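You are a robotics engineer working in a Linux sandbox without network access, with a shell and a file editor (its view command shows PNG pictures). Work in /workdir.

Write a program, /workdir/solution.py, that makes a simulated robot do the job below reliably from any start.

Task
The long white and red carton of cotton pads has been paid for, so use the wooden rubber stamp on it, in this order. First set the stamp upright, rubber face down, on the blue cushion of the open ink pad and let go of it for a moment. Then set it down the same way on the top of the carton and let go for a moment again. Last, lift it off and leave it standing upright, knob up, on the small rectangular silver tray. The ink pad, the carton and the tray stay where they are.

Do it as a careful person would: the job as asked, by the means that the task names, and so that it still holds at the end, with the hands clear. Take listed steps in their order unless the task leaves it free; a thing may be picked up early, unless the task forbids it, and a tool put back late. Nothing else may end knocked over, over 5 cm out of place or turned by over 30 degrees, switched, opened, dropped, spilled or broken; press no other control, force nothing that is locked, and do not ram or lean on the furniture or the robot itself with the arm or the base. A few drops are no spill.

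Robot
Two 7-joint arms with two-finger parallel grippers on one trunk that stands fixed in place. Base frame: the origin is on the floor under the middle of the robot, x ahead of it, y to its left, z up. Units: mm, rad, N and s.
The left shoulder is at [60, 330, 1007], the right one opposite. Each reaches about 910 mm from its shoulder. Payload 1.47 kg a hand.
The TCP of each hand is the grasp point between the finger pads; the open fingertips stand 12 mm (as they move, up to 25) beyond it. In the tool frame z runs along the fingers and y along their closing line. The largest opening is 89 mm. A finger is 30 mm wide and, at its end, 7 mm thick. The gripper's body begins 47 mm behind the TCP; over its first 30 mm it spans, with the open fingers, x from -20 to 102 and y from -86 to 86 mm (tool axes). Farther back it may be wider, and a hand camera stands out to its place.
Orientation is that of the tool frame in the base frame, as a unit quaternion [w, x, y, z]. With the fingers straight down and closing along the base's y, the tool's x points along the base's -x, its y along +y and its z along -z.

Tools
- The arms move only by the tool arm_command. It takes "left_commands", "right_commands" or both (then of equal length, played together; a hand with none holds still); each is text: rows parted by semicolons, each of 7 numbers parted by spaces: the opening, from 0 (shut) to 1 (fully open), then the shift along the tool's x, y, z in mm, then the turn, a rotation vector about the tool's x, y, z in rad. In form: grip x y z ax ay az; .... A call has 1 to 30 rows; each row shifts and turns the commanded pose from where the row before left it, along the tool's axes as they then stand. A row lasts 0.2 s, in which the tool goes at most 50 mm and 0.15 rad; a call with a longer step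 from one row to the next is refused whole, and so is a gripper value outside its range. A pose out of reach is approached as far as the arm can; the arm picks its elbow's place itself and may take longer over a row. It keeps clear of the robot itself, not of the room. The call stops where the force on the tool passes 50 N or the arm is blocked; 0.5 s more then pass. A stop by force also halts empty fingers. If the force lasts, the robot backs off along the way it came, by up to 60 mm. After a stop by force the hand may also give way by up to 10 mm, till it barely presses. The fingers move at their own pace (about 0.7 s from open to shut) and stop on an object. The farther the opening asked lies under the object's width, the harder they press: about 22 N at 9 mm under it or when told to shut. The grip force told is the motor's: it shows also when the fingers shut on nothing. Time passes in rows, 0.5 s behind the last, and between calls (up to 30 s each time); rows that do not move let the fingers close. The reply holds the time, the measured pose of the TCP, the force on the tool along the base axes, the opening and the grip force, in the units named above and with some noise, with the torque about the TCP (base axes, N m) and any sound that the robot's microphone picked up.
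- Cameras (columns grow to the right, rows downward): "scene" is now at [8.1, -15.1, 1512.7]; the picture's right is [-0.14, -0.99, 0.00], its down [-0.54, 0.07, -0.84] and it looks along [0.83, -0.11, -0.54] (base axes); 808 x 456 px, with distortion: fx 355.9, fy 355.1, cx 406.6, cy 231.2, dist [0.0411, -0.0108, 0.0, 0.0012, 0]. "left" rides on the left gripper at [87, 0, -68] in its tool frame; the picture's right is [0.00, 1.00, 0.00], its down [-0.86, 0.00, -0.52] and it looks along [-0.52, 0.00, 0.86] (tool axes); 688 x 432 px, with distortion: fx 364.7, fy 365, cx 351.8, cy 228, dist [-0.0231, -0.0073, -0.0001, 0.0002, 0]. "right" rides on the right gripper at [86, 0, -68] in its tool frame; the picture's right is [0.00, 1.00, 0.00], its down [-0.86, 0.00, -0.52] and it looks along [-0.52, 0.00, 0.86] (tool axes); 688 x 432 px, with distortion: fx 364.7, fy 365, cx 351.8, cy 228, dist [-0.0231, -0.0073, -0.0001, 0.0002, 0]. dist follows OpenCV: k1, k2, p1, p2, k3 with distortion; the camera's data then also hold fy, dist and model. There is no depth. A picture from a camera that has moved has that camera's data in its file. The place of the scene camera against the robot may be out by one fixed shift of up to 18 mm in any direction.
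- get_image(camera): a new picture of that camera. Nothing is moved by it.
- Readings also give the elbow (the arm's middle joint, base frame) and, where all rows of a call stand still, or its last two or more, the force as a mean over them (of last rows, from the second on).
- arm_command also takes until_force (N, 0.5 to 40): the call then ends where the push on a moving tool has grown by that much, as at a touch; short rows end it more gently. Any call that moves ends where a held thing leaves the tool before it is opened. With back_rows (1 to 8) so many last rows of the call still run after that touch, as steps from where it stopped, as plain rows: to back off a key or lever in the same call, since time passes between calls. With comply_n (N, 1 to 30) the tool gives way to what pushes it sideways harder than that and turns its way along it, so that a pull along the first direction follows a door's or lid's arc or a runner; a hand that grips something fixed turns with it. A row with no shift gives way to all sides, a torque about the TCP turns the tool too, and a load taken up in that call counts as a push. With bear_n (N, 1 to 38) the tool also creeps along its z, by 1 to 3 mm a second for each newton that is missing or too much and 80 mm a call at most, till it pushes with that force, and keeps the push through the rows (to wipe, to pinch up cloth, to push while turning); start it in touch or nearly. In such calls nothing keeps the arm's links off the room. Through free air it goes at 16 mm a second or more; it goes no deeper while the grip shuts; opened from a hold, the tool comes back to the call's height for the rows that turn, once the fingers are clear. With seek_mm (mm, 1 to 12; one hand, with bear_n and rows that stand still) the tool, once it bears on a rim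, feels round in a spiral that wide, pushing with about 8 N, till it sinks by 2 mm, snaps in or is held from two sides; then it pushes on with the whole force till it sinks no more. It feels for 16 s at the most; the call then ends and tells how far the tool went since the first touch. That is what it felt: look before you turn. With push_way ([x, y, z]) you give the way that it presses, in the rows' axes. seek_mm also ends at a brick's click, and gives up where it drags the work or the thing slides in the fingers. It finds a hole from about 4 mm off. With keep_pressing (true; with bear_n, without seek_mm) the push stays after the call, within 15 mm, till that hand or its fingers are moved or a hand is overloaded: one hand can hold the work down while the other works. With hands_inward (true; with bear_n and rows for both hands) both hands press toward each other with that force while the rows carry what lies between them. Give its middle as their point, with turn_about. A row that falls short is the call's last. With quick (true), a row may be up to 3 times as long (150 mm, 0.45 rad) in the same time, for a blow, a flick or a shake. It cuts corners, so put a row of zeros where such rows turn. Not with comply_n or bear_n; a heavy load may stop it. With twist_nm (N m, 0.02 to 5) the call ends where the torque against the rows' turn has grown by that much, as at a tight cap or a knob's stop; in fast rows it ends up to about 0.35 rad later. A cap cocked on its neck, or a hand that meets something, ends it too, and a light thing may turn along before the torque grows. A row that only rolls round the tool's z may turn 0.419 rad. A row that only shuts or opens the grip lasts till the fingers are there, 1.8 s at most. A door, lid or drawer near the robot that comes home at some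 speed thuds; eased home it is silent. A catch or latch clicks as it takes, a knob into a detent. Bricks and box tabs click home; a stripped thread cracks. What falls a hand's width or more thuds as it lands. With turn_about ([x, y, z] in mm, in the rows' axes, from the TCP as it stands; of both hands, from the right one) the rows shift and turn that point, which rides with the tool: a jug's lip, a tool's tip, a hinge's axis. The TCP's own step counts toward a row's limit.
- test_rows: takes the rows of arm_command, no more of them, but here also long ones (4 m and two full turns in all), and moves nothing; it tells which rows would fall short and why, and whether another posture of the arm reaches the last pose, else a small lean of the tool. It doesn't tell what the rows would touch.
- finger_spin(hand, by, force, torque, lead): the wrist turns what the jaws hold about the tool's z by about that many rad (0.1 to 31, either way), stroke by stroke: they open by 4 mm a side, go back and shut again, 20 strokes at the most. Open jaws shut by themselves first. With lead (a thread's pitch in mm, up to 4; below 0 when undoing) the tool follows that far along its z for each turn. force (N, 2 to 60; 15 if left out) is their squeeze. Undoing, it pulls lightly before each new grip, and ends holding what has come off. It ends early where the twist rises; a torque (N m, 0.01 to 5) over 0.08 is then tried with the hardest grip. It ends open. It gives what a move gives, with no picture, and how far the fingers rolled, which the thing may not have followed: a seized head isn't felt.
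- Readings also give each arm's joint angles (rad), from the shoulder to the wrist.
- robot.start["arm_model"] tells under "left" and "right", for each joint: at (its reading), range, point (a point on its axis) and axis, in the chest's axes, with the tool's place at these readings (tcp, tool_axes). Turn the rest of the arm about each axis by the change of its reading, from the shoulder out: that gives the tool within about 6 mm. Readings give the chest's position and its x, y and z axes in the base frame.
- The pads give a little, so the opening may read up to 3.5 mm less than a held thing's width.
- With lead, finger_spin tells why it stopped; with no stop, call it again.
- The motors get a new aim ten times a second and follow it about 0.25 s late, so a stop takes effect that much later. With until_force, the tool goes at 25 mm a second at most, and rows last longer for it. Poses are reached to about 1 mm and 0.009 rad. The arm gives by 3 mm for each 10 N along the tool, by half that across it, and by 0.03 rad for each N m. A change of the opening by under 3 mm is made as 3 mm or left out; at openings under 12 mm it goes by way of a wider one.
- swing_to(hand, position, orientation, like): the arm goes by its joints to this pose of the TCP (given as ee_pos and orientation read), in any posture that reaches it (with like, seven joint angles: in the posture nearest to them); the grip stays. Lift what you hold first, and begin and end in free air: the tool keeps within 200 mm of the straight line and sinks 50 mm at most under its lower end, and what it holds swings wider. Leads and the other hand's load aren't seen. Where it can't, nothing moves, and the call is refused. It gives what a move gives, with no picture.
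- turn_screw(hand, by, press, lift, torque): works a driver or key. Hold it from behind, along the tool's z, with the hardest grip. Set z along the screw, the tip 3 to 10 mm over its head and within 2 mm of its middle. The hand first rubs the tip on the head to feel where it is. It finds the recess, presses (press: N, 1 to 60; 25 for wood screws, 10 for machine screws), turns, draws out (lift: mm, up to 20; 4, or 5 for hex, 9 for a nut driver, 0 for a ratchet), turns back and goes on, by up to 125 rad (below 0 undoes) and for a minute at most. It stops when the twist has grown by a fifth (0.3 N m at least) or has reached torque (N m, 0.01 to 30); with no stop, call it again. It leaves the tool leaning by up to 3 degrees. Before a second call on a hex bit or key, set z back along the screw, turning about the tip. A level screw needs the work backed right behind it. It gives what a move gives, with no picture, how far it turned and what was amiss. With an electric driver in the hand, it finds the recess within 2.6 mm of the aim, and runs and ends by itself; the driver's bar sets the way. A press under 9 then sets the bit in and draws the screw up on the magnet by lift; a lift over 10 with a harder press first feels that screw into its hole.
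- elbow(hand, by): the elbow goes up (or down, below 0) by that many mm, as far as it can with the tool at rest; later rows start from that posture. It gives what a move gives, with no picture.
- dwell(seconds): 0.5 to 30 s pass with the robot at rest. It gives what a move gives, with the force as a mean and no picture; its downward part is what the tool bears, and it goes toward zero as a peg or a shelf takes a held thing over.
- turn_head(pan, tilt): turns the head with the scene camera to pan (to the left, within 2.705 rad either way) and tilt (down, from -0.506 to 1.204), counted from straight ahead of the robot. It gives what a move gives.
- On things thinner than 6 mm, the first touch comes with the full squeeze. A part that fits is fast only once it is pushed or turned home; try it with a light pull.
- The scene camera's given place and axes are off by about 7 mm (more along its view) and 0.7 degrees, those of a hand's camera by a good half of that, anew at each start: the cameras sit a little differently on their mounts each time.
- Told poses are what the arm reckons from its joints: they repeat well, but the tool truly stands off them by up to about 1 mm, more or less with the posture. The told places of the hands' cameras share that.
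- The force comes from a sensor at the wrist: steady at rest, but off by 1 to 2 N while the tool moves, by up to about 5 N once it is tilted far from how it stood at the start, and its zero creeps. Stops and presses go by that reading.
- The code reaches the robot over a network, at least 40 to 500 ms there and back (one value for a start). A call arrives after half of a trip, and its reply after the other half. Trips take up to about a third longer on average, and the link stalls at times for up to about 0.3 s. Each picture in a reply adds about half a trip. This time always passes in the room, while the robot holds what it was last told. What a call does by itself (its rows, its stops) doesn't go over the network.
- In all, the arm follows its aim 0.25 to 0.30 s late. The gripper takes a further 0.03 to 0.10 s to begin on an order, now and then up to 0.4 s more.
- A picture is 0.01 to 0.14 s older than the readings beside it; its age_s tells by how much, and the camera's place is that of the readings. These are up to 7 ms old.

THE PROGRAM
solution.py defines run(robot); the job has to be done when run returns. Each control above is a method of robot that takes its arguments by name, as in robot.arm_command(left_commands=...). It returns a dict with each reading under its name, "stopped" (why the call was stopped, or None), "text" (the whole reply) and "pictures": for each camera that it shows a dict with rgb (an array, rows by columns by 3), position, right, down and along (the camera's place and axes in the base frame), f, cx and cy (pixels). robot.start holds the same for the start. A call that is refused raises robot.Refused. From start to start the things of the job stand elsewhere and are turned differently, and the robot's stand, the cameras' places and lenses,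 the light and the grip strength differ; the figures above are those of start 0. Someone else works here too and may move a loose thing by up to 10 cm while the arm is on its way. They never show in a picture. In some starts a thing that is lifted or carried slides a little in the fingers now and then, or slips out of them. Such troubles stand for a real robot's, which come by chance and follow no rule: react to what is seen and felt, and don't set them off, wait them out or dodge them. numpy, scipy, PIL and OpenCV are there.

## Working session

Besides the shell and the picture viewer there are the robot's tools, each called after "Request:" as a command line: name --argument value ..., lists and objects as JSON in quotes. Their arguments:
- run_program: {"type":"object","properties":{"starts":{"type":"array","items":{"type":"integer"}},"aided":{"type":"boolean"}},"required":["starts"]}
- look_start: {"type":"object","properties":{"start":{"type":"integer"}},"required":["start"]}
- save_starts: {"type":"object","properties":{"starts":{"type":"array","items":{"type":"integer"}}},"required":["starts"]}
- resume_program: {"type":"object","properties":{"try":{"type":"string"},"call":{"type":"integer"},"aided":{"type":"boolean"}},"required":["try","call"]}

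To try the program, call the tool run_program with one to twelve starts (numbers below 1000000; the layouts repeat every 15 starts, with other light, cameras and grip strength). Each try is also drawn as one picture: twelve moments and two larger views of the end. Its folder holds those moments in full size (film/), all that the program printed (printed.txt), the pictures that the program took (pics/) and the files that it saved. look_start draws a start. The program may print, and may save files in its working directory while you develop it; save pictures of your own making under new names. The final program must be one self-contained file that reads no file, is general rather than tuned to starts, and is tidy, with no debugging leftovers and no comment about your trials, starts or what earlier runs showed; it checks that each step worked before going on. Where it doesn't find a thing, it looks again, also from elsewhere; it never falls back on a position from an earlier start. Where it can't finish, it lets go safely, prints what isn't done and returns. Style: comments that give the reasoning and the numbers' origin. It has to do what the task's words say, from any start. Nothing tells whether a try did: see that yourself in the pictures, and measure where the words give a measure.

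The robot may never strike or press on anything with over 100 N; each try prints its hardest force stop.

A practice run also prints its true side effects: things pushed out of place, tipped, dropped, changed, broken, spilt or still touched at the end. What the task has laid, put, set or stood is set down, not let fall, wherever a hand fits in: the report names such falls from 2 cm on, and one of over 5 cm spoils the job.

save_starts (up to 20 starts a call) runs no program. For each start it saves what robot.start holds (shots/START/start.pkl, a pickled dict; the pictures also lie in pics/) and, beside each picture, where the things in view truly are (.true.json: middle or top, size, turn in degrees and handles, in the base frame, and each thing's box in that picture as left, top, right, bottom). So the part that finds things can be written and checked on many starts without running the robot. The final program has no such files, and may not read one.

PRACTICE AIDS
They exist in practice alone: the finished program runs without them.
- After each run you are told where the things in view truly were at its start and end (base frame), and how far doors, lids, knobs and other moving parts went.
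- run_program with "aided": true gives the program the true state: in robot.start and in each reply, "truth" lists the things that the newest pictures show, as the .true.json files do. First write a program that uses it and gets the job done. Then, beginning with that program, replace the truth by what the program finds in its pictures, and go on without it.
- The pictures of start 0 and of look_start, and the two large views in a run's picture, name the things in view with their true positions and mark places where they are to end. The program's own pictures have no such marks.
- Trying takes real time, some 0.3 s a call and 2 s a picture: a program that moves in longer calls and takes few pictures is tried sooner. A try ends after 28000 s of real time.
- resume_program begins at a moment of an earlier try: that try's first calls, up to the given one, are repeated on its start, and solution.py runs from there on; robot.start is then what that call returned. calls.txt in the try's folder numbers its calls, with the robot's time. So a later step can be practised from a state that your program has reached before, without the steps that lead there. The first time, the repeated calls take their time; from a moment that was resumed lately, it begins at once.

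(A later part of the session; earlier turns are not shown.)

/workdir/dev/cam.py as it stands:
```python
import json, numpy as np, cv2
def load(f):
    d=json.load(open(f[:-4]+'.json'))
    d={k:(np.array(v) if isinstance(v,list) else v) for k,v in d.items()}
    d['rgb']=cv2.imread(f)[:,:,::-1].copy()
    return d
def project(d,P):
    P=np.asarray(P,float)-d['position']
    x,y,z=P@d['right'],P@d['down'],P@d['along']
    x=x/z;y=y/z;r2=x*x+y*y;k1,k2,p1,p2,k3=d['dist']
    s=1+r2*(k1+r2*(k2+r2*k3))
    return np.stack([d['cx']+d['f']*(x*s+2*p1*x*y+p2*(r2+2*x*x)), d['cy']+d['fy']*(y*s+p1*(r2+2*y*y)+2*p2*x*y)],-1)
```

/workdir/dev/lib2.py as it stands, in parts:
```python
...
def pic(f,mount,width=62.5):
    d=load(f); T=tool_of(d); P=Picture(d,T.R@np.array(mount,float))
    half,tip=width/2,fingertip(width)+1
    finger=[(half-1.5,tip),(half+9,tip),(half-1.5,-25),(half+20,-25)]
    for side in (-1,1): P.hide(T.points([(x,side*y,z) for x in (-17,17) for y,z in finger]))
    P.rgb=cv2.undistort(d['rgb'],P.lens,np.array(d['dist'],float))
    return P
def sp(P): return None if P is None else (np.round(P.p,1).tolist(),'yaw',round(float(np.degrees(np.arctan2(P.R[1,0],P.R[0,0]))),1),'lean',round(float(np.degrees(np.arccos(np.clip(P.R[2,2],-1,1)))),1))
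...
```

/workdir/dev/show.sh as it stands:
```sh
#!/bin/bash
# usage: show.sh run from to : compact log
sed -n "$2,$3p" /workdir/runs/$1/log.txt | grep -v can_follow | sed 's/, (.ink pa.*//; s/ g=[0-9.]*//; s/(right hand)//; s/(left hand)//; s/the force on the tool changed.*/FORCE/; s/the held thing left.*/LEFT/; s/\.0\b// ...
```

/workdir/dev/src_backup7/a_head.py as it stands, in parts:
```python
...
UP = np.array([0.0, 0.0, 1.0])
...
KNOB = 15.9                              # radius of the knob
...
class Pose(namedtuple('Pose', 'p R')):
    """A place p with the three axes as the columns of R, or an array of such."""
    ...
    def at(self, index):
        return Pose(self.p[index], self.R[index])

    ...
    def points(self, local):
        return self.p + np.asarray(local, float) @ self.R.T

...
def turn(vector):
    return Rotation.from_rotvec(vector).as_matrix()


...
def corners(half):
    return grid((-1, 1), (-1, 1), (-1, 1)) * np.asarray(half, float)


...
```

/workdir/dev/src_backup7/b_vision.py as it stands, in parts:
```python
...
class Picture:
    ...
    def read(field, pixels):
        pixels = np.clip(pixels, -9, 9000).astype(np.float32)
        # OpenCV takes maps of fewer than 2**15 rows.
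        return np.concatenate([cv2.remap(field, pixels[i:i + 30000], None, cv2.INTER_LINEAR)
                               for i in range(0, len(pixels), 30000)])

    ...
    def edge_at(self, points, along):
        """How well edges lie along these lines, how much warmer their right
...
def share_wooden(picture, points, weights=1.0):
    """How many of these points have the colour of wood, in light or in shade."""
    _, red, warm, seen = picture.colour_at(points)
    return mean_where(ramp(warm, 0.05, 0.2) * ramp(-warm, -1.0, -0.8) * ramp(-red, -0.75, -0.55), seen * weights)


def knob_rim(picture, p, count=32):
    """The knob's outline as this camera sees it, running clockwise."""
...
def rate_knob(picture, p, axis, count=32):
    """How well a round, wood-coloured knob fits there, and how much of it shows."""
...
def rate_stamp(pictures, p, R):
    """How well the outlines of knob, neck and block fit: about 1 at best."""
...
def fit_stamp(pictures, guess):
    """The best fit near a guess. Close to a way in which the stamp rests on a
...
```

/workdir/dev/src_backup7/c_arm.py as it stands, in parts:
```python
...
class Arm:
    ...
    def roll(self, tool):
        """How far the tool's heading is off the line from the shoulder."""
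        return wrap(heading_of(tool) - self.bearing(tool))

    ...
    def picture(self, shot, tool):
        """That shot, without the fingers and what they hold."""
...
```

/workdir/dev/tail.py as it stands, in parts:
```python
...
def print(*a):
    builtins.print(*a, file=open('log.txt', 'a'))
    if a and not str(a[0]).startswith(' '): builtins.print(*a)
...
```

```bash
cd /workdir; grep -n "slipped\|stands on\|not where" runs/033_start463/log.txt | head; dev/show.sh 033_start463 150 290
```

```text
42:The stamp has slipped out of the right hand.
81:The stamp stands on the ink pad.
110:The stamp stands on the carton.
125:The stamp has slipped out of the right hand.
148:The stamp is not where it was expected.
170:The stamp is not where it was expected.
192:The stamp is not where it was expected.
211:The stamp is not where it was expected.
232:The stamp is not where it was expected.
254:The stamp is not where it was expected.
   234.8 r swing1  p=[654.9,-367.9,1040.9] h0 t31 F=[-0.5,0.3,0.7] w=62.4 
   pic 33 look_down_on [('rubber',[725,-277,816],-1,89)
   237.1 r swing1  p=[655.2,-229,1041.1] h0 t31 F=[-0.6,0.2,0.7] w=62.4 
   pic 34 look_down_on [('rubber',[725,-277,816],-1,89)
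     find_stamp (2,([726.9,-296.7,817.5],'yaw',-1,'lean',90),0.62) 5.3s
   245.2 r swing1  p=[450.5,-419.6,1150.4] h-0 t15 F=[-0.4,-0.3,0.6] w=62.4 
   247.1 l swing1  p=[573.5,111.5,1040.9] h-0 t31 F=[-0.1,-1.1,0.1] w=62.4 
   pic 35 look_down_on [('rubber',[725,-277,816],-1,89)
   249.7 l swing1  p=[574.1,251.7,1041.4] h-0 t31 F=[0.1,-0.9,-0.6] w=62.4 
   pic 36 look_down_on [('rubber',[725,-277,816],-1,89)
     refit tray True 1.07 [0.2,0.1,0] [603.6,182.1,805.4]
   252 l swing1  p=[449.9,420,1150.4] h0 t15 F=[0.1,-0.5,-0.1] w=62.4 
  TAKE right cost 14.7 tilt 5/95 roll -94/-47 goal ([603.6,182.1,867.4],'yaw',87.4,'lean',0)
   255 r swing1  p=[715.5,-285.4,1020.5] h-91 t5 F=[-0.2,-0.5,0.5] w=62.4 
   pic 37 take [('rubber',[725,-277,816],-1,89)
     find_stamp (1,([725.4,-297.9,813.9],'yaw',-1.1,'lean',90),0.53) 1.7s
     accept ([725.4,-297.8,813.7],'yaw',-1.2,'lean',90) 0.54 0.54
   259.8 r arm_c5  p=[725.7,-293.7,897.1] h-91 t5 F=[0,-0.2,0.2] w=62.4 
   pic 38 take [('rubber',[725,-277,816],-1,89)
     accept ([725.4,-297.7,812.9],'yaw',-1.1,'lean',90) 0.32 0.06
The stamp is not where it was expected.
   262.7 r arm_c6  p=[713,-287.2,1021.8] h-91 t5 F=[-0.4,-0.3,0.6] w=62.4 
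   265.6 r swing1  p=[654.8,-367.8,1041.6] h-0 t31 F=[-0.6,0.4,0.6] w=62.4 
   pic 39 look_down_on [('rubber',[725,-277,816],-1,89)
   267.3 r swing1  p=[655.5,-227.8,1041.7] h-0 t31 F=[-1,0.3,0.3] w=62.4 
   pic 40 look_down_on [('rubber',[725,-277,816],-1,89)
     find_stamp (2,([727.3,-296.6,816.1],'yaw',-0.5,'lean',98.4),0.64) 5.1s
   274.5 r swing1  p=[449.8,-420.4,1150.4] h-0 t15 F=[-0.5,0,0.6] w=62.4 
   277.2 l swing1  p=[574.6,112.8,1041.5] h-0 t31 F=[0.1,-0.8,0.1] w=62.4 
   pic 41 look_down_on [('rubber',[725,-277,816],-1,89)
   279.6 l swing1  p=[574.2,250.8,1041.6] h-0 t31 F=[0,-0.7,-0.2] w=62.4 
   pic 42 look_down_on [('rubber',[725,-277,816],-1,89)
     refit tray True 1.07 [-0.3,-0.1,0] [603.4,182.1,805.4]
   281.9 l swing1  p=[450.1,419.6,1150] h0 t15 F=[0.2,-0.5,0.1] w=62.4 
  TAKE right cost 18.8 tilt 8/90 roll -95/-34 goal ([603.3,182.1,867.4],'yaw',101.9,'lean',0)
   284.8 r swing1  p=[719.5,-292.6,1021.7] h-90 t9 F=[-0.4,-0.5,0.8] w=62.4 
   pic 43 take [('rubber',[725,-277,816],-1,89)
     find_stamp (1,([725.2,-297.8,830.2],'yaw',-0.2,'lean',90),0.33) 1.6s
     accept ([725.2,-297.7,830],'yaw',-0.3,'lean',90) 0.33 0.33
   288.7 r arm_c4  p=[729,-270.6,912.8] h-90 t2 F=[0.2,-0.5,0.6] w=62.4 
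   pic 44 take [('rubber',[725,-277,816],-1,89)
     accept ([725.1,-297.5,829.2],'yaw',-1.3,'lean',90) 0.29 0.22
The stamp is not where it was expected.
   291.2 r arm_c5  p=[704.4,-272.7,1019.2] h-90 t2 F=[0.1,-0.2,-0.1] w=62.4 
   294 r swing1  p=[655.4,-367.1,1041.8] h-0 t31 F=[-0.7,0.4,0.8] w=62.4 
   pic 45 look_down_on [('rubber',[725,-277,816],-1,89)
   295.6 r swing1  p=[655.6,-226.8,1042] h-0 t31 F=[-0.7,0,0.9] w=62.4 
   pic 46 look_down_on [('rubber',[725,-277,816],-1,89)
     find_stamp (2,([727.4,-296.8,817.6],'yaw',-0.8,'lean',90),0.62) 5.2s
   303.5 r swing1  p=[450.4,-419.2,1150.2] h-0 t15 F=[-0.5,-0.1,0.6] w=62.4 
   306.3 l swing1  p=[574.4,113.2,1041] h-0 t31 F=[-0.1,-1,-0.1] w=62.4 
   pic 47 look_down_on [('rubber',[725,-277,816],-1,89)
   308.8 l swing1  p=[574.2,251,1041.3] h-0 t31 F=[0,-0.7,-0.1] w=62.4 
   pic 48 look_down_on [('rubber',[725,-277,816],-1,89)
     refit tray True 1.07 [0.1,0.1,0] [603.4,182.1,805.4]
   311 l swing1  p=[449.9,418.9,1150.3] h0 t15 F=[0.1,-0.6,-0.1] w=62.4 
  TAKE right cost 16.1 tilt 8/82 roll -94/-47 goal ([603.4,182.1,867.4],'yaw',87.5,'lean',0)
   314.7 r swing1  p=[718.9,-316.6,1021.9] h-91 t8 F=[0,-0.3,0.1] w=62.4 
   pic 49 take [('rubber',[725,-277,816],-1,89)
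     find_stamp (1,([729.3,-287.9,815.1],'yaw',6.2,'lean',98.4),0.25) 1.6s
     accept ([729.3,-290.8,822.5],'yaw',3.6,'lean',94) 0.25 0.25
The stamp is not where it was expected.
   319.6 r swing1  p=[657.1,-367.6,1041.9] h-0 t31 F=[-0.9,0.2,0.1] w=62.4 
   pic 50 look_down_on [('rubber',[725,-277,816],-1,89)
   321.3 r swing1  p=[656.9,-227.2,1041.6] h-0 t31 F=[-0.5,0.5,0.7] w=62.4 
   pic 51 look_down_on [('rubber',[725,-277,816],-1,89)
     find_stamp (2,([728,-296.7,816.5],'yaw',-0.1,'lean',98.1),0.61) 5.2s
   328.4 r swing1  p=[449.3,-420.9,1150.3] h-0 t15 F=[-0.4,-0.1,0.1] w=62.4 
   331.1 l swing1  p=[574.5,113.2,1041.1] h0 t31 F=[0.2,-1,-0.2] w=62.4 
   pic 52 look_down_on [('rubber',[725,-277,816],-1,89)
   333.6 l swing1  p=[574.1,250.9,1041.4] h0 t31 F=[0,-1,-0.1] w=62.4 
   pic 53 look_down_on [('rubber',[725,-277,816],-1,89)
     refit tray True 1.07 [0,0,0] [603.4,182.2,805.4]
   335.8 l swing1  p=[450.1,419.7,1149.6] h0 t15 F=[0,-0.6,-0.2] w=62.4 
  TAKE right cost 18.7 tilt 8/90 roll -95/-49 goal ([603.4,182.2,867.4],'yaw',87.6,'lean',0)
   338.7 r swing1  p=[719.7,-292.9,1021.8] h-90 t8 F=[-0.1,-0.3,0] w=62.4 
   pic 54 take [('rubber',[725,-277,816],-1,89)
     find_stamp (1,([724.8,-296.6,828.1],'yaw',-0.8,'lean',90),0.32) 1.6s
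     accept ([724.8,-296.6,828.1],'yaw',-0.7,'lean',90) 0.32 0.32
   342.4 r arm_c4  p=[728.3,-268.5,909.5] h-90 t2 F=[0,-0.2,-0.3] w=62.4 
   pic 55 take [('rubber',[725,-277,816],-1,89)
     accept ([724.9,-296.7,828.3],'yaw',-1.3,'lean',90) 0.27 0.2
The stamp is not where it was expected.
   345.8 r arm_c5  p=[704.4,-270.8,1019.7] h-90 t3 F=[0.2,-0.4,-0.5] w=62.4 
   348.6 r swing1  p=[654.8,-366.9,1040.9] h-0 t31 F=[-0.7,0.2,0.5] w=62.4 
   pic 56 look_down_on [('rubber',[725,-277,816],-1,89)
   351 r swing1  p=[654.6,-227.8,1041] h-0 t31 F=[-0.8,0.1,0.4] w=62.4 
   pic 57 look_down_on [('rubber',[725,-277,816],-1,89)
     find_stamp (2,([727.4,-297,817.2],'yaw',-0.5,'lean',97.9),0.62) 4.7s
   358.4 r swing1  p=[450.5,-419.5,1150.1] h-0 t15 F=[-0.2,0,0.3] w=62.4 
   361.1 l swing1  p=[574,112.9,1041.5] h-0 t31 F=[-0.2,-0.7,-0.1] w=62.4 
   pic 58 look_down_on [('rubber',[725,-277,816],-1,89)
   363.5 l swing1  p=[573.8,251.7,1041.2] h0 t31 F=[0.2,-0.8,-0.4] w=62.4 
   pic 59 look_down_on [('rubber',[725,-277,816],-1,89)
     refit tray True 1.06 [0.1,-0,0] [603.5,182.2,805.4]
   365.7 l swing1  p=[449.7,420.2,1150] h0 t15 F=[0,-0.2,0.1] w=62.4 
  TAKE right cost 18.5 tilt 8/90 roll -95/-34 goal ([603.5,182.2,867.4],'yaw',102,'lean',0)
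   369.4 r swing1  p=[719.7,-292.4,1021.5] h-90 t8 F=[0.1,-0.3,0.3] w=62.4 
   pic 60 take [('rubber',[725,-277,816],-1,89)
     find_stamp (1,([724.6,-296.6,827.4],'yaw',-3,'lean',90),0.32) 1.5s
     accept ([724.6,-296.4,826.7],'yaw',-3,'lean',90) 0.32 0.32
   373.1 r arm_c4  p=[728,-267.9,907.3] h-93 t3 F=[0,0.1,-0.3] w=62.4 
   pic 61 take [('rubber',[725,-277,816],-1,89)
     accept ([724.6,-296.8,828],'yaw',-2.3,'lean',90) 0.26 0.2
The stamp is not where it was expected.
   376.3 r arm_c5  p=[700.4,-271.6,1021.2] h-93 t3 F=[0.1,-0.2,0.3] w=62.4 
   380 r swing1  p=[654.8,-366,1040.8] h-0 t31 F=[-0.1,0.1,0.7] w=62.4 
   pic 62 look_down_on [('rubber',[725,-277,816],-1,89)
   381.8 r swing1  p=[655,-226.6,1041.2] h-0 t31 F=[-0.3,-0.3,0.7] w=62.4 
   pic 63 look_down_on [('rubber',[725,-277,816],-1,89)
     find_stamp (2,([727.4,-296.8,816.7],'yaw',-0.5,'lean',90),0.63) 5.4s
   389 r swing1  p=[450.2,-420.5,1150.3] h0 t15 F=[-0.3,-0.2,0.6] w=62.4 
   391.8 l swing1  p=[574.2,112.3,1041] h-0 t31 F=[0.1,-0.6,-0.3] w=62.4 
   pic 64 look_down_on [('rubber',[725,-277,816],-1,89)
   394.1 l swing1  p=[573.8,252.3,1041.2] h-0 t31 F=[-0.2,-0.8,0] w=62.4 
   pic 65 look_down_on [('rubber',[725,-277,816],-1,89)
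     refit tray True 1.08 [-0.1,0.1,0] [603.4,182.3,805.4]
   397.1 l swing1  p=[450.3,420.1,1150.1] h0 t15 F=[0.3,-0.2,0] w=62.4 
  TAKE right cost 17 tilt 5/95 roll -83/-46 goal ([603.4,182.3,867.4],'yaw',87.6,'lean',0)
   400 r swing1  p=[719.6,-285.6,1021.8] h-80 t5 F=[0,-0.3,0.1] w=62.4 
   pic 66 take [('rubber',[725,-277,816],-1,89)
     find_stamp (1,([725.9,-298.9,816.4],'yaw',-0.7,'lean',90),0.5) 1.7s
     accept ([725,-296.6,804.3],'yaw',-0.8,'lean',90) 0.52 0.52
   404.9 r arm_c5  p=[724.4,-291.9,886.9] h-81 t5 F=[0.3,-0.5,0] w=62.4 
   pic 67 take [('rubber',[725,-277,816],-1,89)
     accept ([725.8,-298.7,815.8],'yaw',-0.6,'lean',90) 0.31 0.08
The stamp is not where it was expected.
   408.2 r arm_c6  p=[718.7,-284.7,1019.9] h-81 t5 F=[0.2,-0.4,0.3] w=62.4 
   410.9 r swing1  p=[655,-366.2,1040.9] h-0 t31 F=[-0.3,0.2,0.6] w=62.4 
   pic 68 look_down_on [('rubber',[725,-277,816],-1,89)
   412.5 r swing1  p=[655.3,-226.7,1041.1] h-0 t31 F=[-0.8,0.2,0.6] w=62.4 
   pic 69 look_down_on [('rubber',[725,-277,816],-1,89)
     find_stamp (2,([727.2,-296.7,817.6],'yaw',-0.6,'lean',97.6),0.63) 4.6s
   419.8 r swing1  p=[450.1,-420.2,1150.5] h-0 t15 F=[0,-0.2,0.1] w=62.4 
   422.5 l swing1  p=[574.3,113.3,1042.2] h-0 t31 F=[0.1,-1,-0.3] w=62.4 
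   pic 70 look_down_on [('rubber',[725,-277,816],-1,89)
   424.9 l swing1  p=[574.8,251.7,1041.5] h-0 t31 F=[-0.3,-0.7,-0.3] w=62.4 
   pic 71 look_down_on [('rubber',[725,-277,816],-1,89)
     refit tray True 1.07 [0.1,-0.3,0] [603.5,182,805.4]
   427 l swing1  p=[450.6,419.5,1150] h0 t15 F=[0.1,-0.5,-0.4] w=62.4 
  TAKE right cost 16.8 tilt 8/90 roll -93/-36 goal ([607.9,196.4,867.4],'yaw',101.8,'lean',0)
```

```bash
cd /workdir; cat dev/lib2.py; cat dev/mont.py; cat dev/t220.py; ls runs/033_start463/pics/*.png | grep -v 000_ | sed -n '31,32p;35,36p;41,42p;47p'
```

```text
import sys, json, glob, numpy as np, cv2
sys.path.insert(0,'/workdir/dev')
from cam import load
exec(''.join(open(f).read() for f in sorted(glob.glob('/workdir/src/[a-y]_*.py'))))
CAM=np.array([[0,1,0],[-0.857,0,-0.515],[-0.515,0,0.857]])
def tool_of(d):
    A=np.array([d['right'],d['down'],d['along']])
    R=Rotation.from_matrix(A.T@CAM).as_matrix()
    return Pose(d['position']-R@np.array([86.5,0,-68]),R)
def pic(f,mount,width=62.5):
    d=load(f); T=tool_of(d); P=Picture(d,T.R@np.array(mount,float))
    half,tip=width/2,fingertip(width)+1
    finger=[(half-1.5,tip),(half+9,tip),(half-1.5,-25),(half+20,-25)]
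    for side in (-1,1): P.hide(T.points([(x,side*y,z) for x in (-17,17) for y,z in finger]))
    P.rgb=cv2.undistort(d['rgb'],P.lens,np.array(d['dist'],float))
    return P
def sp(P): return None if P is None else (np.round(P.p,1).tolist(),'yaw',round(float(np.degrees(np.arctan2(P.R[1,0],P.R[0,0]))),1),'lean',round(float(np.degrees(np.arccos(np.clip(P.R[2,2],-1,1)))),1))
def crop(P,poses,half=70,k=4):
    c=P.pixels(poses[0].p).round().astype(int)
    im=cv2.resize(cv2.getRectSubPix(P.rgb[:,:,::-1].copy(),(2*half+1,2*half+1),tuple(map(float,c))),None,fx=k,fy=k,interpolation=cv2.INTER_CUBIC)
    for pose,col in zip(poses,[(0,255,0),(0,0,255),(255,0,255)]):
        pts=np.vstack([pose.points(BLOCK_EDGES[:,:3]),knob_rim(P,pose.p[None])[0][0]])
        for q in (P.pixels(pts)-c+half+.5)*k: cv2.circle(im,tuple(q.round().astype(int)),1,col,-1)
    return im
import cv2, glob, numpy as np, sys, os
# usage: mont.py out cols scale files...
out,cols,sc=sys.argv[1],int(sys.argv[2]),float(sys.argv[3])
ims=[]
for f in sys.argv[4:]:
    im=cv2.resize(cv2.imread(f),(int(688*sc),int(432*sc)),interpolation=cv2.INTER_AREA)
    cv2.putText(im,'/'.join(f.split('/')[-3::2])[:-4],(3,12),0,.42,(0,255,0),1); ims.append(im)
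while len(ims)%cols: ims.append(np.zeros_like(ims[0]))
cv2.imwrite(out,np.vstack([np.hstack(ims[i:i+cols]) for i in range(0,len(ims),cols)]))
exec(open('/workdir/dev/lib2.py').read())
run='runs/023_start220'
meta=json.load(open(run+'/meta.json'))
files=sorted(f for f in glob.glob(run+'/pics/*.png') if not f.split('/')[-1].startswith('000'))
i=19-3
m=meta[i]; f=files[i]; print(f,m['tag'],m['truth'][0])
P=pic(f,m['mount'],m['width'])
guess=Pose(np.array([762.4,-605.1,920.9]),turn(np.radians(87.4)*UP))
out=[]
for k in range(4):
    known=fit_stamp([P],guess); anew=find_stamp([P],[800.4,862.4],guess.p)
    print(sp(known[0]),round(known[1],2),'|',sp(anew[0]),round(anew[1],2))
    out.append(crop(P,[known[0],anew[0]],50,4))
cv2.imwrite('/tmp/a.png',np.hstack(out[:3]))
runs/033_start463/pics/135_right.png
runs/033_start463/pics/137_right.png
runs/033_start463/pics/146_right.png
runs/033_start463/pics/149_right.png
runs/033_start463/pics/163_right.png
runs/033_start463/pics/165_right.png
runs/033_start463/pics/180_right.png
```

```bash
cd /workdir; P=runs/033_start463/pics; python3 dev/mont.py /tmp/a.png 2 1.0 $P/135_right.png $P/137_right.png $P/146_right.png $P/149_right.png $P/163_right.png $P/165_right.png
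```

```text
(no output)
```

View /tmp/a.png

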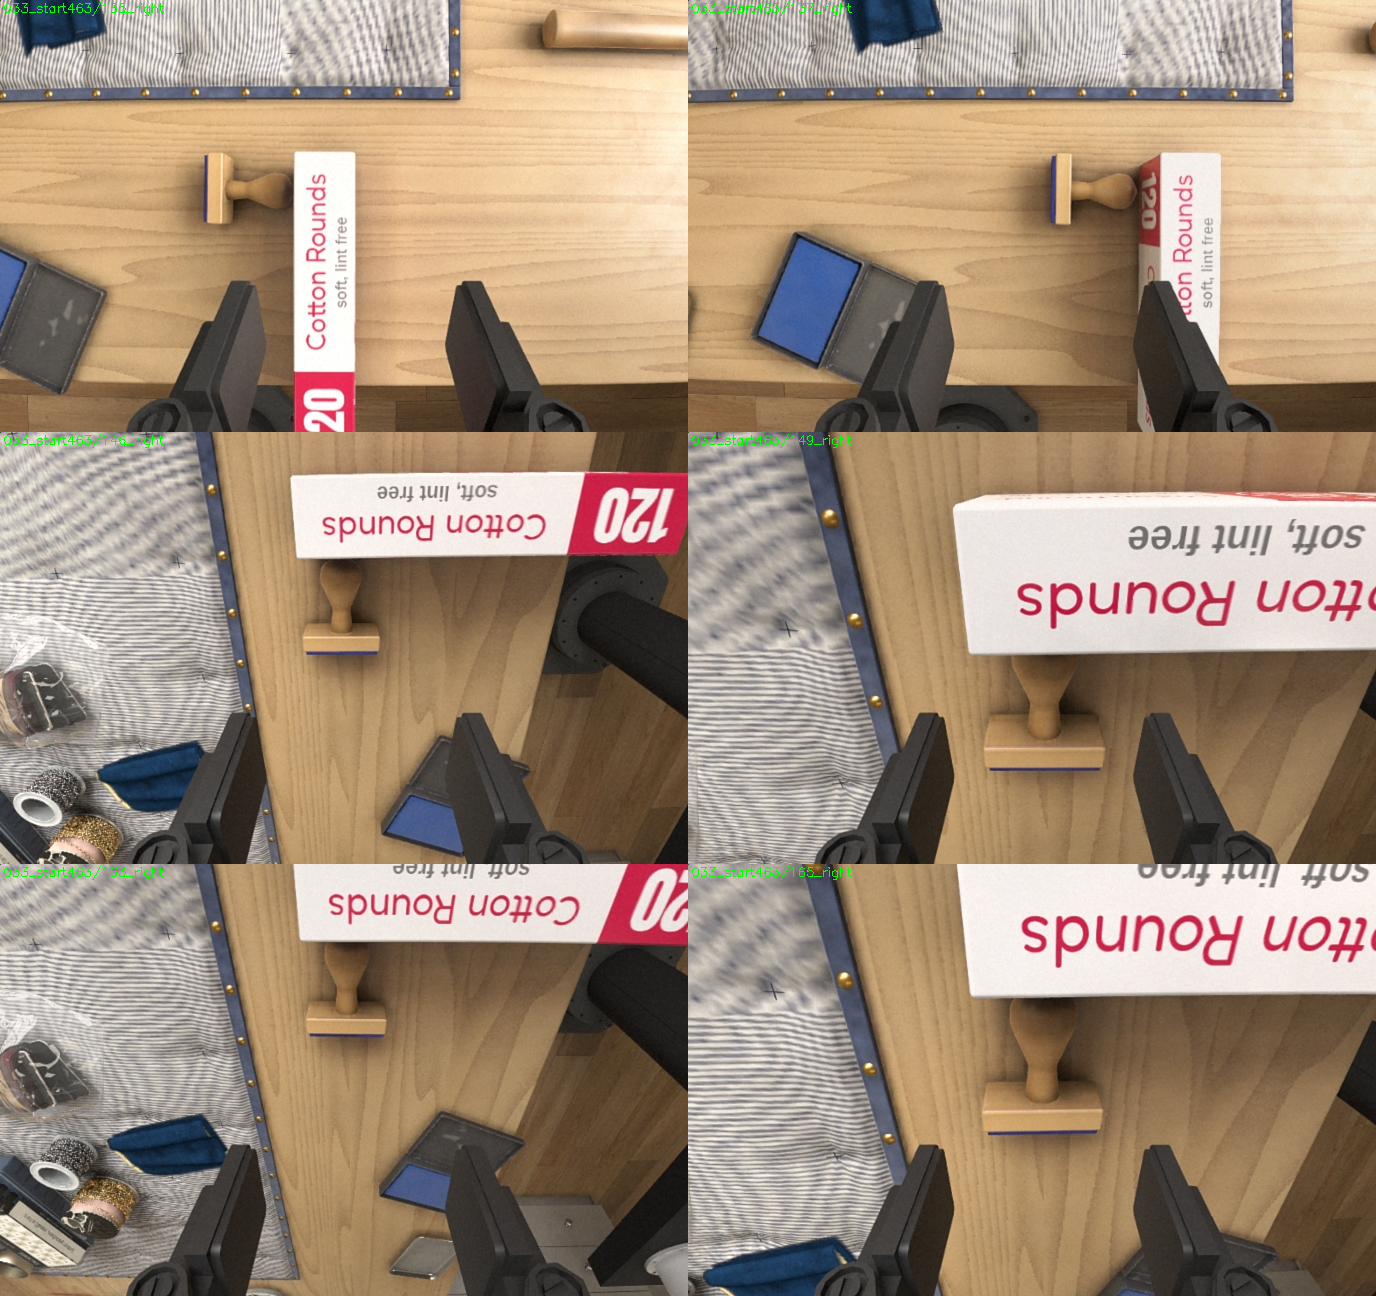

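```bash
cd /workdir; grep -n "carton" runs/033_start463/log.txt | grep -v "pic " | head -5; grep "table_h\|table_f\|mount" runs/033_start463/log.txt
cat > dev/t463.py <<'EOF'
exec(open('/workdir/dev/lib2.py').read())
run='runs/033_start463'
meta=json.load(open(run+'/meta.json'))
files=sorted(f for f in glob.glob(run+'/pics/*.png') if not f.split('/')[-1].startswith('000'))
def get(n):
    m=meta[n-3]; return pic(files[n-3],m['mount'],m['width'])
print(meta[37-3]['truth'])
carton=Pose(np.array([629,-345,863.4]),np.eye(3))
guess=Pose(np.array([726.9,-296.7,817.5]),turn(np.radians(-1)*UP)@turn([np.pi/2,0,0]))
print(guess.R[:,2])
for hide in (0,1):
  for a in (37,43,54,60,66):
    P=[get(a),get(a+1)]
    if hide:
        for p in P: p.hide(carton.points(corners([124.5,26,0])))
    k=fit_stamp(P[:1],guess); k2=fit_stamp(P,k[0])
    print(hide,a,sp(k[0]),round(k[1],2),'|',sp(k2[0]),round(k2[1],2),round(rate_stamp(P[1:],*k2[0].at(np.newaxis))[0],2), [np.round(rate_knob(p,k2[0].p[None],k2[0].R[None,:,2]),2).ravel().tolist() for p in P])
EOF
python3 dev/t463.py
```

```text
17:     find_place ('carton', 6, ([631.4, -342.6, 864.1], 'yaw', 1.2, 'lean', 0.0), 1.05) 5.8s
98:     refit carton True 0.91 [-1.7, 0.1, 0.0] [629.7, -342.5, 863.4]
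109:     refit carton True 1.11 [0.6, 0.4, 0.0] [630.3, -342.2, 863.4]
110:The stamp stands on the carton.
     mount_shift [1.4, -0.2, -6.9] 0.6s
     mount_shift [0.9, -1.5, -1.8] 0.5s
     table_height 805.7726201226626 3.9s
     table_front (544.0573415829471, np.float64(801.3908532103809)) 0.1s
[{'name': 'rubber stamp', 'centre': [725.0, -277.0, 816.0], 'size': [62.0, 32.0, 78.0], 'yaw': -1.0, 'tilt': 89, 'foot_top_z': [799.0, 832.0]}, {'name': 'ink pad', 'top': [624.0, -14.0, 814.0], 'size': [96.0, 58.0], 'yaw': 156.0}, {'name': 'cotton pad carton', 'centre': [629.0, -345.0, 831.0], 'size': [245.0, 48.0, 62.0], 'yaw': 0.0, 'tilt': 0, 'foot_top_z': [800.0, 862.0]}, {'name': 'silver tray', 'top': [603.0, 181.0, 804.0], 'size': [118.0, 78.0], 'yaw': -107.0}, {'name': 'ink pad', 'centre': [610.0, -46.0, 808.0], 'size': [110.0, 144.0, 16.0], 'yaw': 156.0, 'tilt': 0, 'foot_top_z': [800.0, 816.0]}]
[-1.74524064e-02 -9.99847695e-01  2.22044605e-16]
0 37 ([725.4, -297.9, 813.9], 'yaw', -1.2, 'lean', 90.0) 0.54 | ([725.4, -297.9, 813.8], 'yaw', -1.2, 'lean', 90.0) 0.32 0.06 [[0.82, 1.0], [0.0, 1.0]]
0 43 ([725.2, -297.4, 829.3], 'yaw', -0.1, 'lean', 90.0) 0.33 | ([725.2, -297.7, 829.7], 'yaw', -1.4, 'lean', 90.0) 0.29 0.22 [[0.66, 1.0], [0.48, 1.0]]
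0 54 ([725.1, -296.5, 827.7], 'yaw', -2.9, 'lean', 90.0) 0.32 | ([724.9, -296.5, 827.9], 'yaw', -1.3, 'lean', 90.0) 0.27 0.2 [[0.62, 1.0], [0.44, 1.0]]
0 60 ([724.6, -296.7, 827.4], 'yaw', -3.0, 'lean', 90.0) 0.32 | ([724.7, -296.7, 828.0], 'yaw', -1.4, 'lean', 90.0) 0.26 0.19 [[0.58, 1.0], [0.45, 1.0]]
0 66 ([725.9, -299.0, 816.4], 'yaw', -0.6, 'lean', 90.0) 0.5 | ([725.9, -298.9, 816.1], 'yaw', -0.6, 'lean', 90.0) 0.31 0.08 [[0.76, 1.0], [0.03, 1.0]]
1 37 ([725.5, -297.0, 811.7], 'yaw', -1.1, 'lean', 90.0) 0.17 | ([725.3, -297.1, 811.5], 'yaw', -1.3, 'lean', 90.0) 0.15 0.08 [[0.2, 0.78], [0.04, 0.41]]
1 43 ([725.0, -298.2, 813.4], 'yaw', -1.2, 'lean', 90.0) 0.12 | ([725.1, -298.9, 815.0], 'yaw', -1.0, 'lean', 90.0) 0.15 0.14 [[0.13, 0.59], [0.14, 0.59]]
1 54 ([725.4, -298.6, 814.0], 'yaw', -1.0, 'lean', 90.0) 0.12 | ([725.4, -298.4, 813.1], 'yaw', -0.9, 'lean', 90.0) 0.15 0.15 [[0.13, 0.59], [0.14, 0.59]]
1 60 ([724.7, -296.6, 805.9], 'yaw', -1.3, 'lean', 90.0) 0.13 | ([724.7, -296.0, 809.6], 'yaw', -1.0, 'lean', 90.0) 0.15 0.15 [[0.14, 0.59], [0.17, 0.62]]
1 66 ([730.4, -296.8, 838.3], 'yaw', 4.1, 'lean', 90.0) 0.25 | ([730.4, -296.8, 838.5], 'yaw', 4.4, 'lean', 90.0) 0.17 0.03 [[0.46, 1.0], [0.05, 0.66]]
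```

```bash
cd /workdir; cat > dev/t463b.py <<'EOF'
exec(open('/workdir/dev/lib2.py').read())
run='runs/033_start463'
meta=json.load(open(run+'/meta.json'))
files=sorted(f for f in glob.glob(run+'/pics/*.png') if not f.split('/')[-1].startswith('000'))
def get(n):
    m=meta[n-3]; return pic(files[n-3],m['mount'],m['width'])
carton=Pose(np.array([630.3,-342.2,863.4]),turn(np.radians(0.6)*UP))
guess=Pose(np.array([726.9,-296.7,817.5]),turn(np.radians(-1)*UP)@turn([np.pi/2,0,0]))
def rate_knob(picture, p, axis, count=32):
    rim, along = knob_rim(picture, p, count)
    fit, warmer, seen = picture.edge_at(rim, along)
    necked = ((rim - p[:, None]) * axis[:, None]).sum(-1) < -0.4 * KNOB
    fit = np.where(seen, fit + np.maximum(warmer, -0.1), NEUTRAL)
    fit = np.where(necked, np.roll(fit, count // 2, 1), fit)
    eighths = np.tanh(fit.reshape(len(p), 8, -1).mean(2))
    ways = (eighths[:, :4] + eighths[:, 4:]) / 2
    wooden = share_wooden(picture, (0.8 * rim + 0.2 * p[:, None])[:, ::count // 8])
    return np.maximum(ways.mean(1) + ways.min(1), 0) / 2 * wooden, seen.mean(1)
takes=[n for n in range(37,len(meta)+2) if meta[n-3]['tag']=='take' and meta[n-2]['tag']=='take']
for NEUTRAL in (0.7,1.0):
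  for a in takes[:12]:
    P=[get(a),get(a+1)]
    for p in P: p.hide(carton.points(corners([124.5,26,0])))
    k=fit_stamp(P[:1],guess); k2=fit_stamp(P,k[0])
    print(NEUTRAL,a,sp(k[0]),round(k[1],2),'|',sp(k2[0]),round(k2[1],2),round(rate_stamp(P[1:],*k2[0].at(np.newaxis))[0],2), [np.round(rate_knob(p,k2[0].p[None],k2[0].R[None,:,2]),2).ravel().tolist() for p in P])
EOF
python3 dev/t463b.py
```

```text
0.7 37 ([725.5, -299.1, 810.1], 'yaw', -1.0, 'lean', 90.0) 0.44 | ([725.2, -301.2, 815.7], 'yaw', -1.0, 'lean', 90.0) 0.46 0.35 [[0.63, 0.56], [0.6, 0.28]]
0.7 43 ([725.1, -299.6, 811.4], 'yaw', -1.1, 'lean', 90.0) 0.4 | ([724.7, -300.2, 813.8], 'yaw', -1.3, 'lean', 90.0) 0.46 0.42 [[0.62, 0.47], [0.62, 0.47]]
0.7 54 ([725.2, -299.3, 811.1], 'yaw', -1.3, 'lean', 90.0) 0.4 | ([725.2, -299.7, 815.0], 'yaw', -1.1, 'lean', 90.0) 0.45 0.42 [[0.62, 0.47], [0.62, 0.47]]
0.7 60 ([725.0, -299.2, 810.6], 'yaw', -1.2, 'lean', 90.0) 0.4 | ([724.9, -299.2, 814.3], 'yaw', -1.3, 'lean', 90.0) 0.45 0.42 [[0.62, 0.47], [0.63, 0.47]]
0.7 66 ([725.5, -299.3, 811.1], 'yaw', -0.9, 'lean', 90.0) 0.42 | ([725.5, -301.6, 816.7], 'yaw', -0.9, 'lean', 90.0) 0.44 0.32 [[0.63, 0.56], [0.6, 0.25]]
0.7 77 ([725.4, -299.3, 809.8], 'yaw', -1.1, 'lean', 90.0) 0.43 | ([724.9, -302.7, 818.0], 'yaw', -1.2, 'lean', 90.0) 0.45 0.34 [[0.63, 0.53], [0.6, 0.28]]
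0.7 83 ([724.9, -299.6, 810.3], 'yaw', -1.0, 'lean', 90.0) 0.43 | ([724.7, -299.9, 816.9], 'yaw', -1.1, 'lean', 90.0) 0.46 0.39 [[0.65, 0.66], [0.61, 0.41]]
0.7 89 ([725.2, -299.0, 809.7], 'yaw', -1.3, 'lean', 90.0) 0.43 | ([725.0, -301.6, 816.5], 'yaw', -1.1, 'lean', 90.0) 0.44 0.33 [[0.63, 0.56], [0.6, 0.28]]
0.7 100 ([725.2, -299.4, 810.5], 'yaw', -1.3, 'lean', 90.0) 0.43 | ([724.7, -301.9, 816.8], 'yaw', -1.3, 'lean', 90.0) 0.44 0.3 [[0.63, 0.56], [0.6, 0.22]]
0.7 111 ([725.5, -300.3, 812.4], 'yaw', -0.9, 'lean', 90.0) 0.4 | ([725.1, -299.9, 815.2], 'yaw', -1.1, 'lean', 90.0) 0.45 0.42 [[0.62, 0.47], [0.63, 0.47]]
0.7 117 ([725.5, -299.0, 809.8], 'yaw', -1.3, 'lean', 90.0) 0.42 | ([725.0, -301.7, 816.4], 'yaw', -1.4, 'lean', 90.0) 0.44 0.34 [[0.62, 0.56], [0.6, 0.28]]
0.7 123 ([725.6, -299.8, 810.9], 'yaw', -0.8, 'lean', 90.0) 0.44 | ([725.1, -302.4, 817.2], 'yaw', -0.8, 'lean', 90.0) 0.45 0.32 [[0.63, 0.53], [0.6, 0.25]]
1.0 37 ([725.6, -299.4, 810.9], 'yaw', -0.9, 'lean', 90.0) 0.52 | ([725.2, -301.1, 815.5], 'yaw', -1.0, 'lean', 90.0) 0.55 0.43 [[0.77, 0.56], [0.76, 0.28]]
1.0 43 ([725.0, -299.6, 811.4], 'yaw', -1.1, 'lean', 90.0) 0.48 | ([724.7, -300.7, 814.6], 'yaw', -1.3, 'lean', 90.0) 0.55 0.5 [[0.77, 0.47], [0.77, 0.44]]
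1.0 54 ([725.3, -299.5, 811.4], 'yaw', -1.2, 'lean', 90.0) 0.48 | ([725.3, -300.0, 815.5], 'yaw', -1.0, 'lean', 90.0) 0.54 0.5 [[0.77, 0.47], [0.77, 0.47]]
1.0 60 ([725.1, -299.4, 810.9], 'yaw', -1.1, 'lean', 90.0) 0.48 | ([724.8, -299.7, 815.1], 'yaw', -1.4, 'lean', 90.0) 0.54 0.51 [[0.77, 0.47], [0.77, 0.5]]
1.0 66 ([725.5, -299.5, 811.5], 'yaw', -0.9, 'lean', 90.0) 0.5 | ([725.5, -301.6, 816.7], 'yaw', -0.9, 'lean', 90.0) 0.53 0.39 [[0.77, 0.56], [0.76, 0.25]]
1.0 77 ([725.4, -299.5, 810.2], 'yaw', -1.0, 'lean', 90.0) 0.51 | ([724.8, -302.5, 817.8], 'yaw', -1.3, 'lean', 90.0) 0.54 0.41 [[0.77, 0.53], [0.76, 0.28]]
1.0 83 ([724.9, -299.8, 810.6], 'yaw', -1.0, 'lean', 90.0) 0.51 | ([724.7, -301.9, 817.1], 'yaw', -0.9, 'lean', 90.0) 0.54 0.43 [[0.77, 0.59], [0.76, 0.34]]
1.0 89 ([725.2, -299.3, 810.4], 'yaw', -1.2, 'lean', 90.0) 0.51 | ([725.0, -301.7, 816.7], 'yaw', -1.0, 'lean', 90.0) 0.53 0.41 [[0.77, 0.56], [0.76, 0.28]]
1.0 100 ([725.1, -299.8, 811.4], 'yaw', -1.3, 'lean', 90.0) 0.51 | ([724.7, -301.8, 816.6], 'yaw', -1.3, 'lean', 90.0) 0.53 0.37 [[0.77, 0.56], [0.76, 0.22]]
1.0 111 ([725.5, -300.7, 813.1], 'yaw', -0.8, 'lean', 90.0) 0.49 | ([725.1, -300.0, 815.4], 'yaw', -1.1, 'lean', 90.0) 0.54 0.51 [[0.77, 0.47], [0.77, 0.47]]
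1.0 117 ([725.4, -299.0, 809.9], 'yaw', -1.4, 'lean', 90.0) 0.5 | ([725.2, -302.5, 817.5], 'yaw', -1.2, 'lean', 90.0) 0.53 0.42 [[0.76, 0.53], [0.76, 0.28]]
1.0 123 ([725.6, -300.1, 811.4], 'yaw', -0.8, 'lean', 90.0) 0.52 | ([725.1, -302.4, 817.3], 'yaw', -0.9, 'lean', 90.0) 0.54 0.4 [[0.77, 0.53], [0.76, 0.25]]
```

```bash
cd /workdir; cat runs/033_start464/printed.txt; python3 - <<'EOF'
import json
m=json.load(open('runs/033_start464/meta.json'))
last=None
for i,e in enumerate(m):
    t=[(t['top'],t['yaw']) for t in e['truth'] if t['name']=='ink pad' and 'top' in t]
    if t and t!=last: print(i+3,e['tag'],t); last=t
EOF
```

```text
The stamp has slipped out of the right hand.
The stamp stands on the ink pad.
The stamp stands on the carton.
The stamp has slipped out of the right hand.
The stamp stands on the tray.
3 stands_on [([539.0, -131.0, 814.0], -172.0)]
28 look_down_on [([557.0, -118.0, 814.0], -172.0)]
```

```bash
cd /workdir; grep -n "pic 2[0-9] \|PRACTICE\|slipped\|stands on" runs/033_start464/log.txt | cut -c1-200; dev/show.sh 033_start464 28 85
```

```text
40:  PRACTICE TIP at [525.0, -136.0, 863.0]
42:The stamp has slipped out of the right hand.
83:The stamp stands on the ink pad.
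87:   pic 20 take [('rubber', [538.0, -132.0, 853.0], -3.0, 0), ('ink pa', [539.0, -131.0, 814.0], -172.0, None), ('cotton', [601.0, -404.0, 831.0], -131.0, 0), ('silver', [644.0, 141.0, 804.0], 130.0
91:   pic 21 take [('rubber', [538.0, -132.0, 853.0], -3.0, 0), ('ink pa', [539.0, -131.0, 814.0], -172.0, None), ('cotton', [601.0, -404.0, 831.0], -131.0, 0), ('silver', [644.0, 141.0, 804.0], 130.0
99:   pic 22 deliver [('rubber', [601.0, -402.0, 936.0], 46.0, 1), ('ink pa', [539.0, -131.0, 814.0], -172.0, None), ('cotton', [601.0, -404.0, 831.0], -131.0, 0), ('silver', [644.0, 141.0, 804.0], 13
107:   pic 23 look_back [('rubber', [602.0, -405.0, 901.0], 46.0, 0), ('ink pa', [539.0, -131.0, 814.0], -172.0, None), ('cotton', [601.0, -404.0, 831.0], -131.0, 0), ('silver', [644.0, 141.0, 804.0],
109:   pic 24 look_back [('rubber', [602.0, -405.0, 901.0], 46.0, 0), ('ink pa', [539.0, -131.0, 814.0], -172.0, None), ('cotton', [601.0, -404.0, 831.0], -131.0, 0), ('silver', [644.0, 141.0, 804.0],
112:The stamp stands on the carton.
115:   pic 25 take [('rubber', [602.0, -405.0, 901.0], 46.0, 0), ('ink pa', [539.0, -131.0, 814.0], -172.0, None), ('cotton', [601.0, -404.0, 831.0], -131.0, 0), ('silver', [644.0, 141.0, 804.0], 130.
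119:   pic 26 take [('rubber', [602.0, -405.0, 901.0], 46.0, 0), ('ink pa', [539.0, -131.0, 814.0], -172.0, None), ('cotton', [601.0, -404.0, 831.0], -131.0, 0), ('silver', [644.0, 141.0, 804.0], 130.
127:   pic 27 deliver [('rubber', [643.0, 144.0, 888.0], 116.0, 0), ('ink pa', [539.0, -131.0, 814.0], -172.0, None), ('cotton', [601.0, -404.0, 831.0], -131.0, 0), ('silver', [644.0, 141.0, 804.0], 1
131:  PRACTICE TIP at [640.0, 135.0, 938.0]
133:The stamp has slipped out of the right hand.
138:   pic 28 look_down_on [('rubber', [664.0, 284.0, 816.0], -167.0, 89), ('ink pa', [557.0, -118.0, 814.0], -172.0, None), ('cotton', [601.0, -404.0, 831.0], -131.0, 0), ('silver', [644.0, 141.0, 80
140:   pic 29 look_down_on [('rubber', [664.0, 284.0, 816.0], -167.0, 89), ('ink pa', [557.0, -118.0, 814.0], -172.0, None), ('cotton', [601.0, -404.0, 831.0], -131.0, 0), ('silver', [644.0, 141.0, 80
173:The stamp stands on the tray.
   pic 10 take [('rubber',[660,-169,839],171,0)
     accept ([660.5,-167.9,863.7],'yaw',169.9,'lean',0) 0.45 0.41
    55.1 r arm_c3  p=[645.9,-171,910] h10 t15 F=[0.1,0,-0.1] w=48 
    57.9 r arm_c11 ['until_force'] p=[660.9,-167.6,858.3] h10 t15 F=[-0.1,0.2,0] w=48 
    59.1 r arm_c1  p=[661,-167.8,858.4] h10 t15 F=[0,-0.1,0.3] w=30.8 
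    60.8 r arm_c5  p=[660.6,-168.1,907.9] h10 t15 F=[-0.4,-0.1,-0.5] w=30.8 
    64 r arm_c9  p=[539.9,-128.9,906.7] h27 t15 F=[0.1,-0.2,-0.6] w=30.8 
   pic 11 deliver [('rubber',[539,-130,887],-171,1)
     refit pad True 0.89 [1.5,-1,0] [540,-129.8,814.9]
    68.3 r arm_c11  p=[525.1,-136.9,907.5] h27 t89 F=[-0.4,0.5,-0.2] w=30.8 
    70.7 r arm_c6 ['until_force'] p=[525.1,-135.8,862.8] h27 t90 F=[-0.3,-0.2,2] w=30.8 
  PRACTICE TIP at [525,-136,863]
    75.1 r arm_c1  p=[525.5,-135.9,910.1] h27 t90 F=[0,0.3,0.1] w=0 
The stamp has slipped out of the right hand.
    76.5 r arm_c1  p=[525.5,-135.9,910.1] h27 t90 F=[0.1,0.2,0.1] w=62.4 
    78.2 r arm_c7  p=[445.3,-177.6,942] h27 t90 F=[-0.1,0.3,-0.1] w=62.4 ["right hand out of reach,approached as far as the arm can: row 5 (row 5: the arm would meet the 
    79 r arm_c7  p=[445.5,-177.4,941.8] h27 t90 F=[-0.3,0.3,-0.1] w=62.4 ["right hand out of reach,approached as far as the arm can: row 1 (row 1: the arm would meet the 
    82.6 r swing1  p=[521.2,-206.3,1041.3] h-0 t31 F=[-0.1,0,-0.2] w=62.4 
   pic 12 look_down_on [('rubber',[542,-127,836],25,109)
    84.8 r swing1  p=[521.5,-66.8,1040.9] h0 t31 F=[0.1,0,0.3] w=62.4 
   pic 13 look_down_on [('rubber',[542,-127,836],25,109)
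     find_stamp (2,([523.2,-133,829.1],'yaw',22.8,'lean',107.8),0.61) 4.4s
    91.4 r swing1  p=[521.3,-198.3,1041.2] h-0 t31 F=[-0.2,0,0.1] w=62.4 
   pic 14 look_down_on [('rubber',[542,-127,836],25,109)
    93.7 r swing1  p=[521.3,-59.5,1040.4] h-0 t31 F=[0.3,0.1,0.4] w=62.4 
   pic 15 look_down_on [('rubber',[542,-127,836],25,109)
     refit pad True 0.97 [-0.3,-2.5,0] [539.7,-131.3,814.9]
    97.1 r swing1  p=[449.7,-419.9,1150.2] h0 t15 F=[0.1,0,0.1] w=62.4 
  TAKE left cost 11.2 tilt 28/80 roll -102/39 goal ([539.8,-131.3,876.9],'yaw',-3.1,'lean',0)
   100 l swing1  p=[462.7,-171.7,1020.4] h-147 t28 F=[0,0.2,0.1] w=88.8 
   pic 16 take [('rubber',[542,-127,836],25,109)
     find_stamp (1,([528.9,-132.6,825.1],'yaw',24.6,'lean',107.8),0.6) 0.9s
     accept ([529,-132.5,825],'yaw',24.6,'lean',107.8) 0.6 0.6
   103.7 l arm_c5  p=[499.1,-153.9,903.5] h-145 t28 F=[-0.1,-0.6,0] w=62 
   pic 17 take [('rubber',[542,-127,836],25,109)
     accept ([525.4,-135,829],'yaw',25,'lean',107.8) 0.67 0.66
   105.7 l arm_c3  p=[502.7,-151.2,892.1] h-145 t28 F=[0,0,0.3] w=48 
   108.5 l arm_c11 ['until_force'] p=[523.4,-135.9,844.7] h-145 t28 F=[0.2,0,0.2] w=48 
   109.8 l arm_c1  p=[523.3,-136.2,845.1] h-145 t28 F=[0,-0.1,0.4] w=30.8 
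   112.4 l arm_c6  p=[522.9,-136,909.5] h-145 t28 F=[0,0,-0.4] w=30.8 
   119.2 l arm_c30  p=[590.3,-131.4,927.5] h-30 t41 F=[-0.3,-0.1,-0.3] w=30.8 
   122.6 l arm_c10  p=[525.1,-129,910.3] h-6 t80 F=[-0.4,0.5,-0.5] w=30.8 
   124.2 l arm_c1 ['until_force'] p=[522.2,-130.5,909.3] h-6 t80 F=[0.1,0.3,-0.7] w=30.8 
   130.4 l arm_c29 ['until_force'] p=[523.5,-130.1,870.7] h-6 t81 F=[-0.5,0,0.4] w=30.8 ["stopped in row 28 : FORCE
   132.6 l arm_c8 ['bear_n'] p=[523.5,-130.3,870.6] h-6 t80 F=[-0.5,0.9,4.2] w=30.8 
   134 l arm_c1  p=[523.5,-130.3,870.6] h-6 t80 F=[-0.2,0.4,-0.1] w=62.4 
   136.1 l dwell1  p=[523.5,-130.4,870.7] h-6 t80 F=[-0.4,0.3,-0.1] w=62.4 
   139.7 l arm_c4  p=[455.4,-121,879.8] h-6 t80 F=[0.1,-0.2,0] w=62.4 
   pic 18 look_back [('rubber',[538,-132,853],-3,0)
   143.6 l arm_c9  p=[377,-110.6,1020.6] h-6 t80 F=[0.1,0.2,-0.2] w=62.4 
   pic 19 look_back [('rubber',[538,-132,853],-3,0)
     find_stamp (2,([538.8,-131.1,876],'yaw',-3.5,'lean',0),0.49) 3.0s
     refit pad True 0.98 [-0.4,2,0] [539.3,-129.2,814.9]
The stamp stands on the ink pad.
   151 l swing1  p=[449.9,420.2,1150.4] h-0 t15 F=[-0.2,-0.5,0.1] w=62.4 
  TAKE right cost 1.6 tilt 15/15 roll -43/40 goal ([602.9,-402,924.9],'yaw',49.1,'lean',0)
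```

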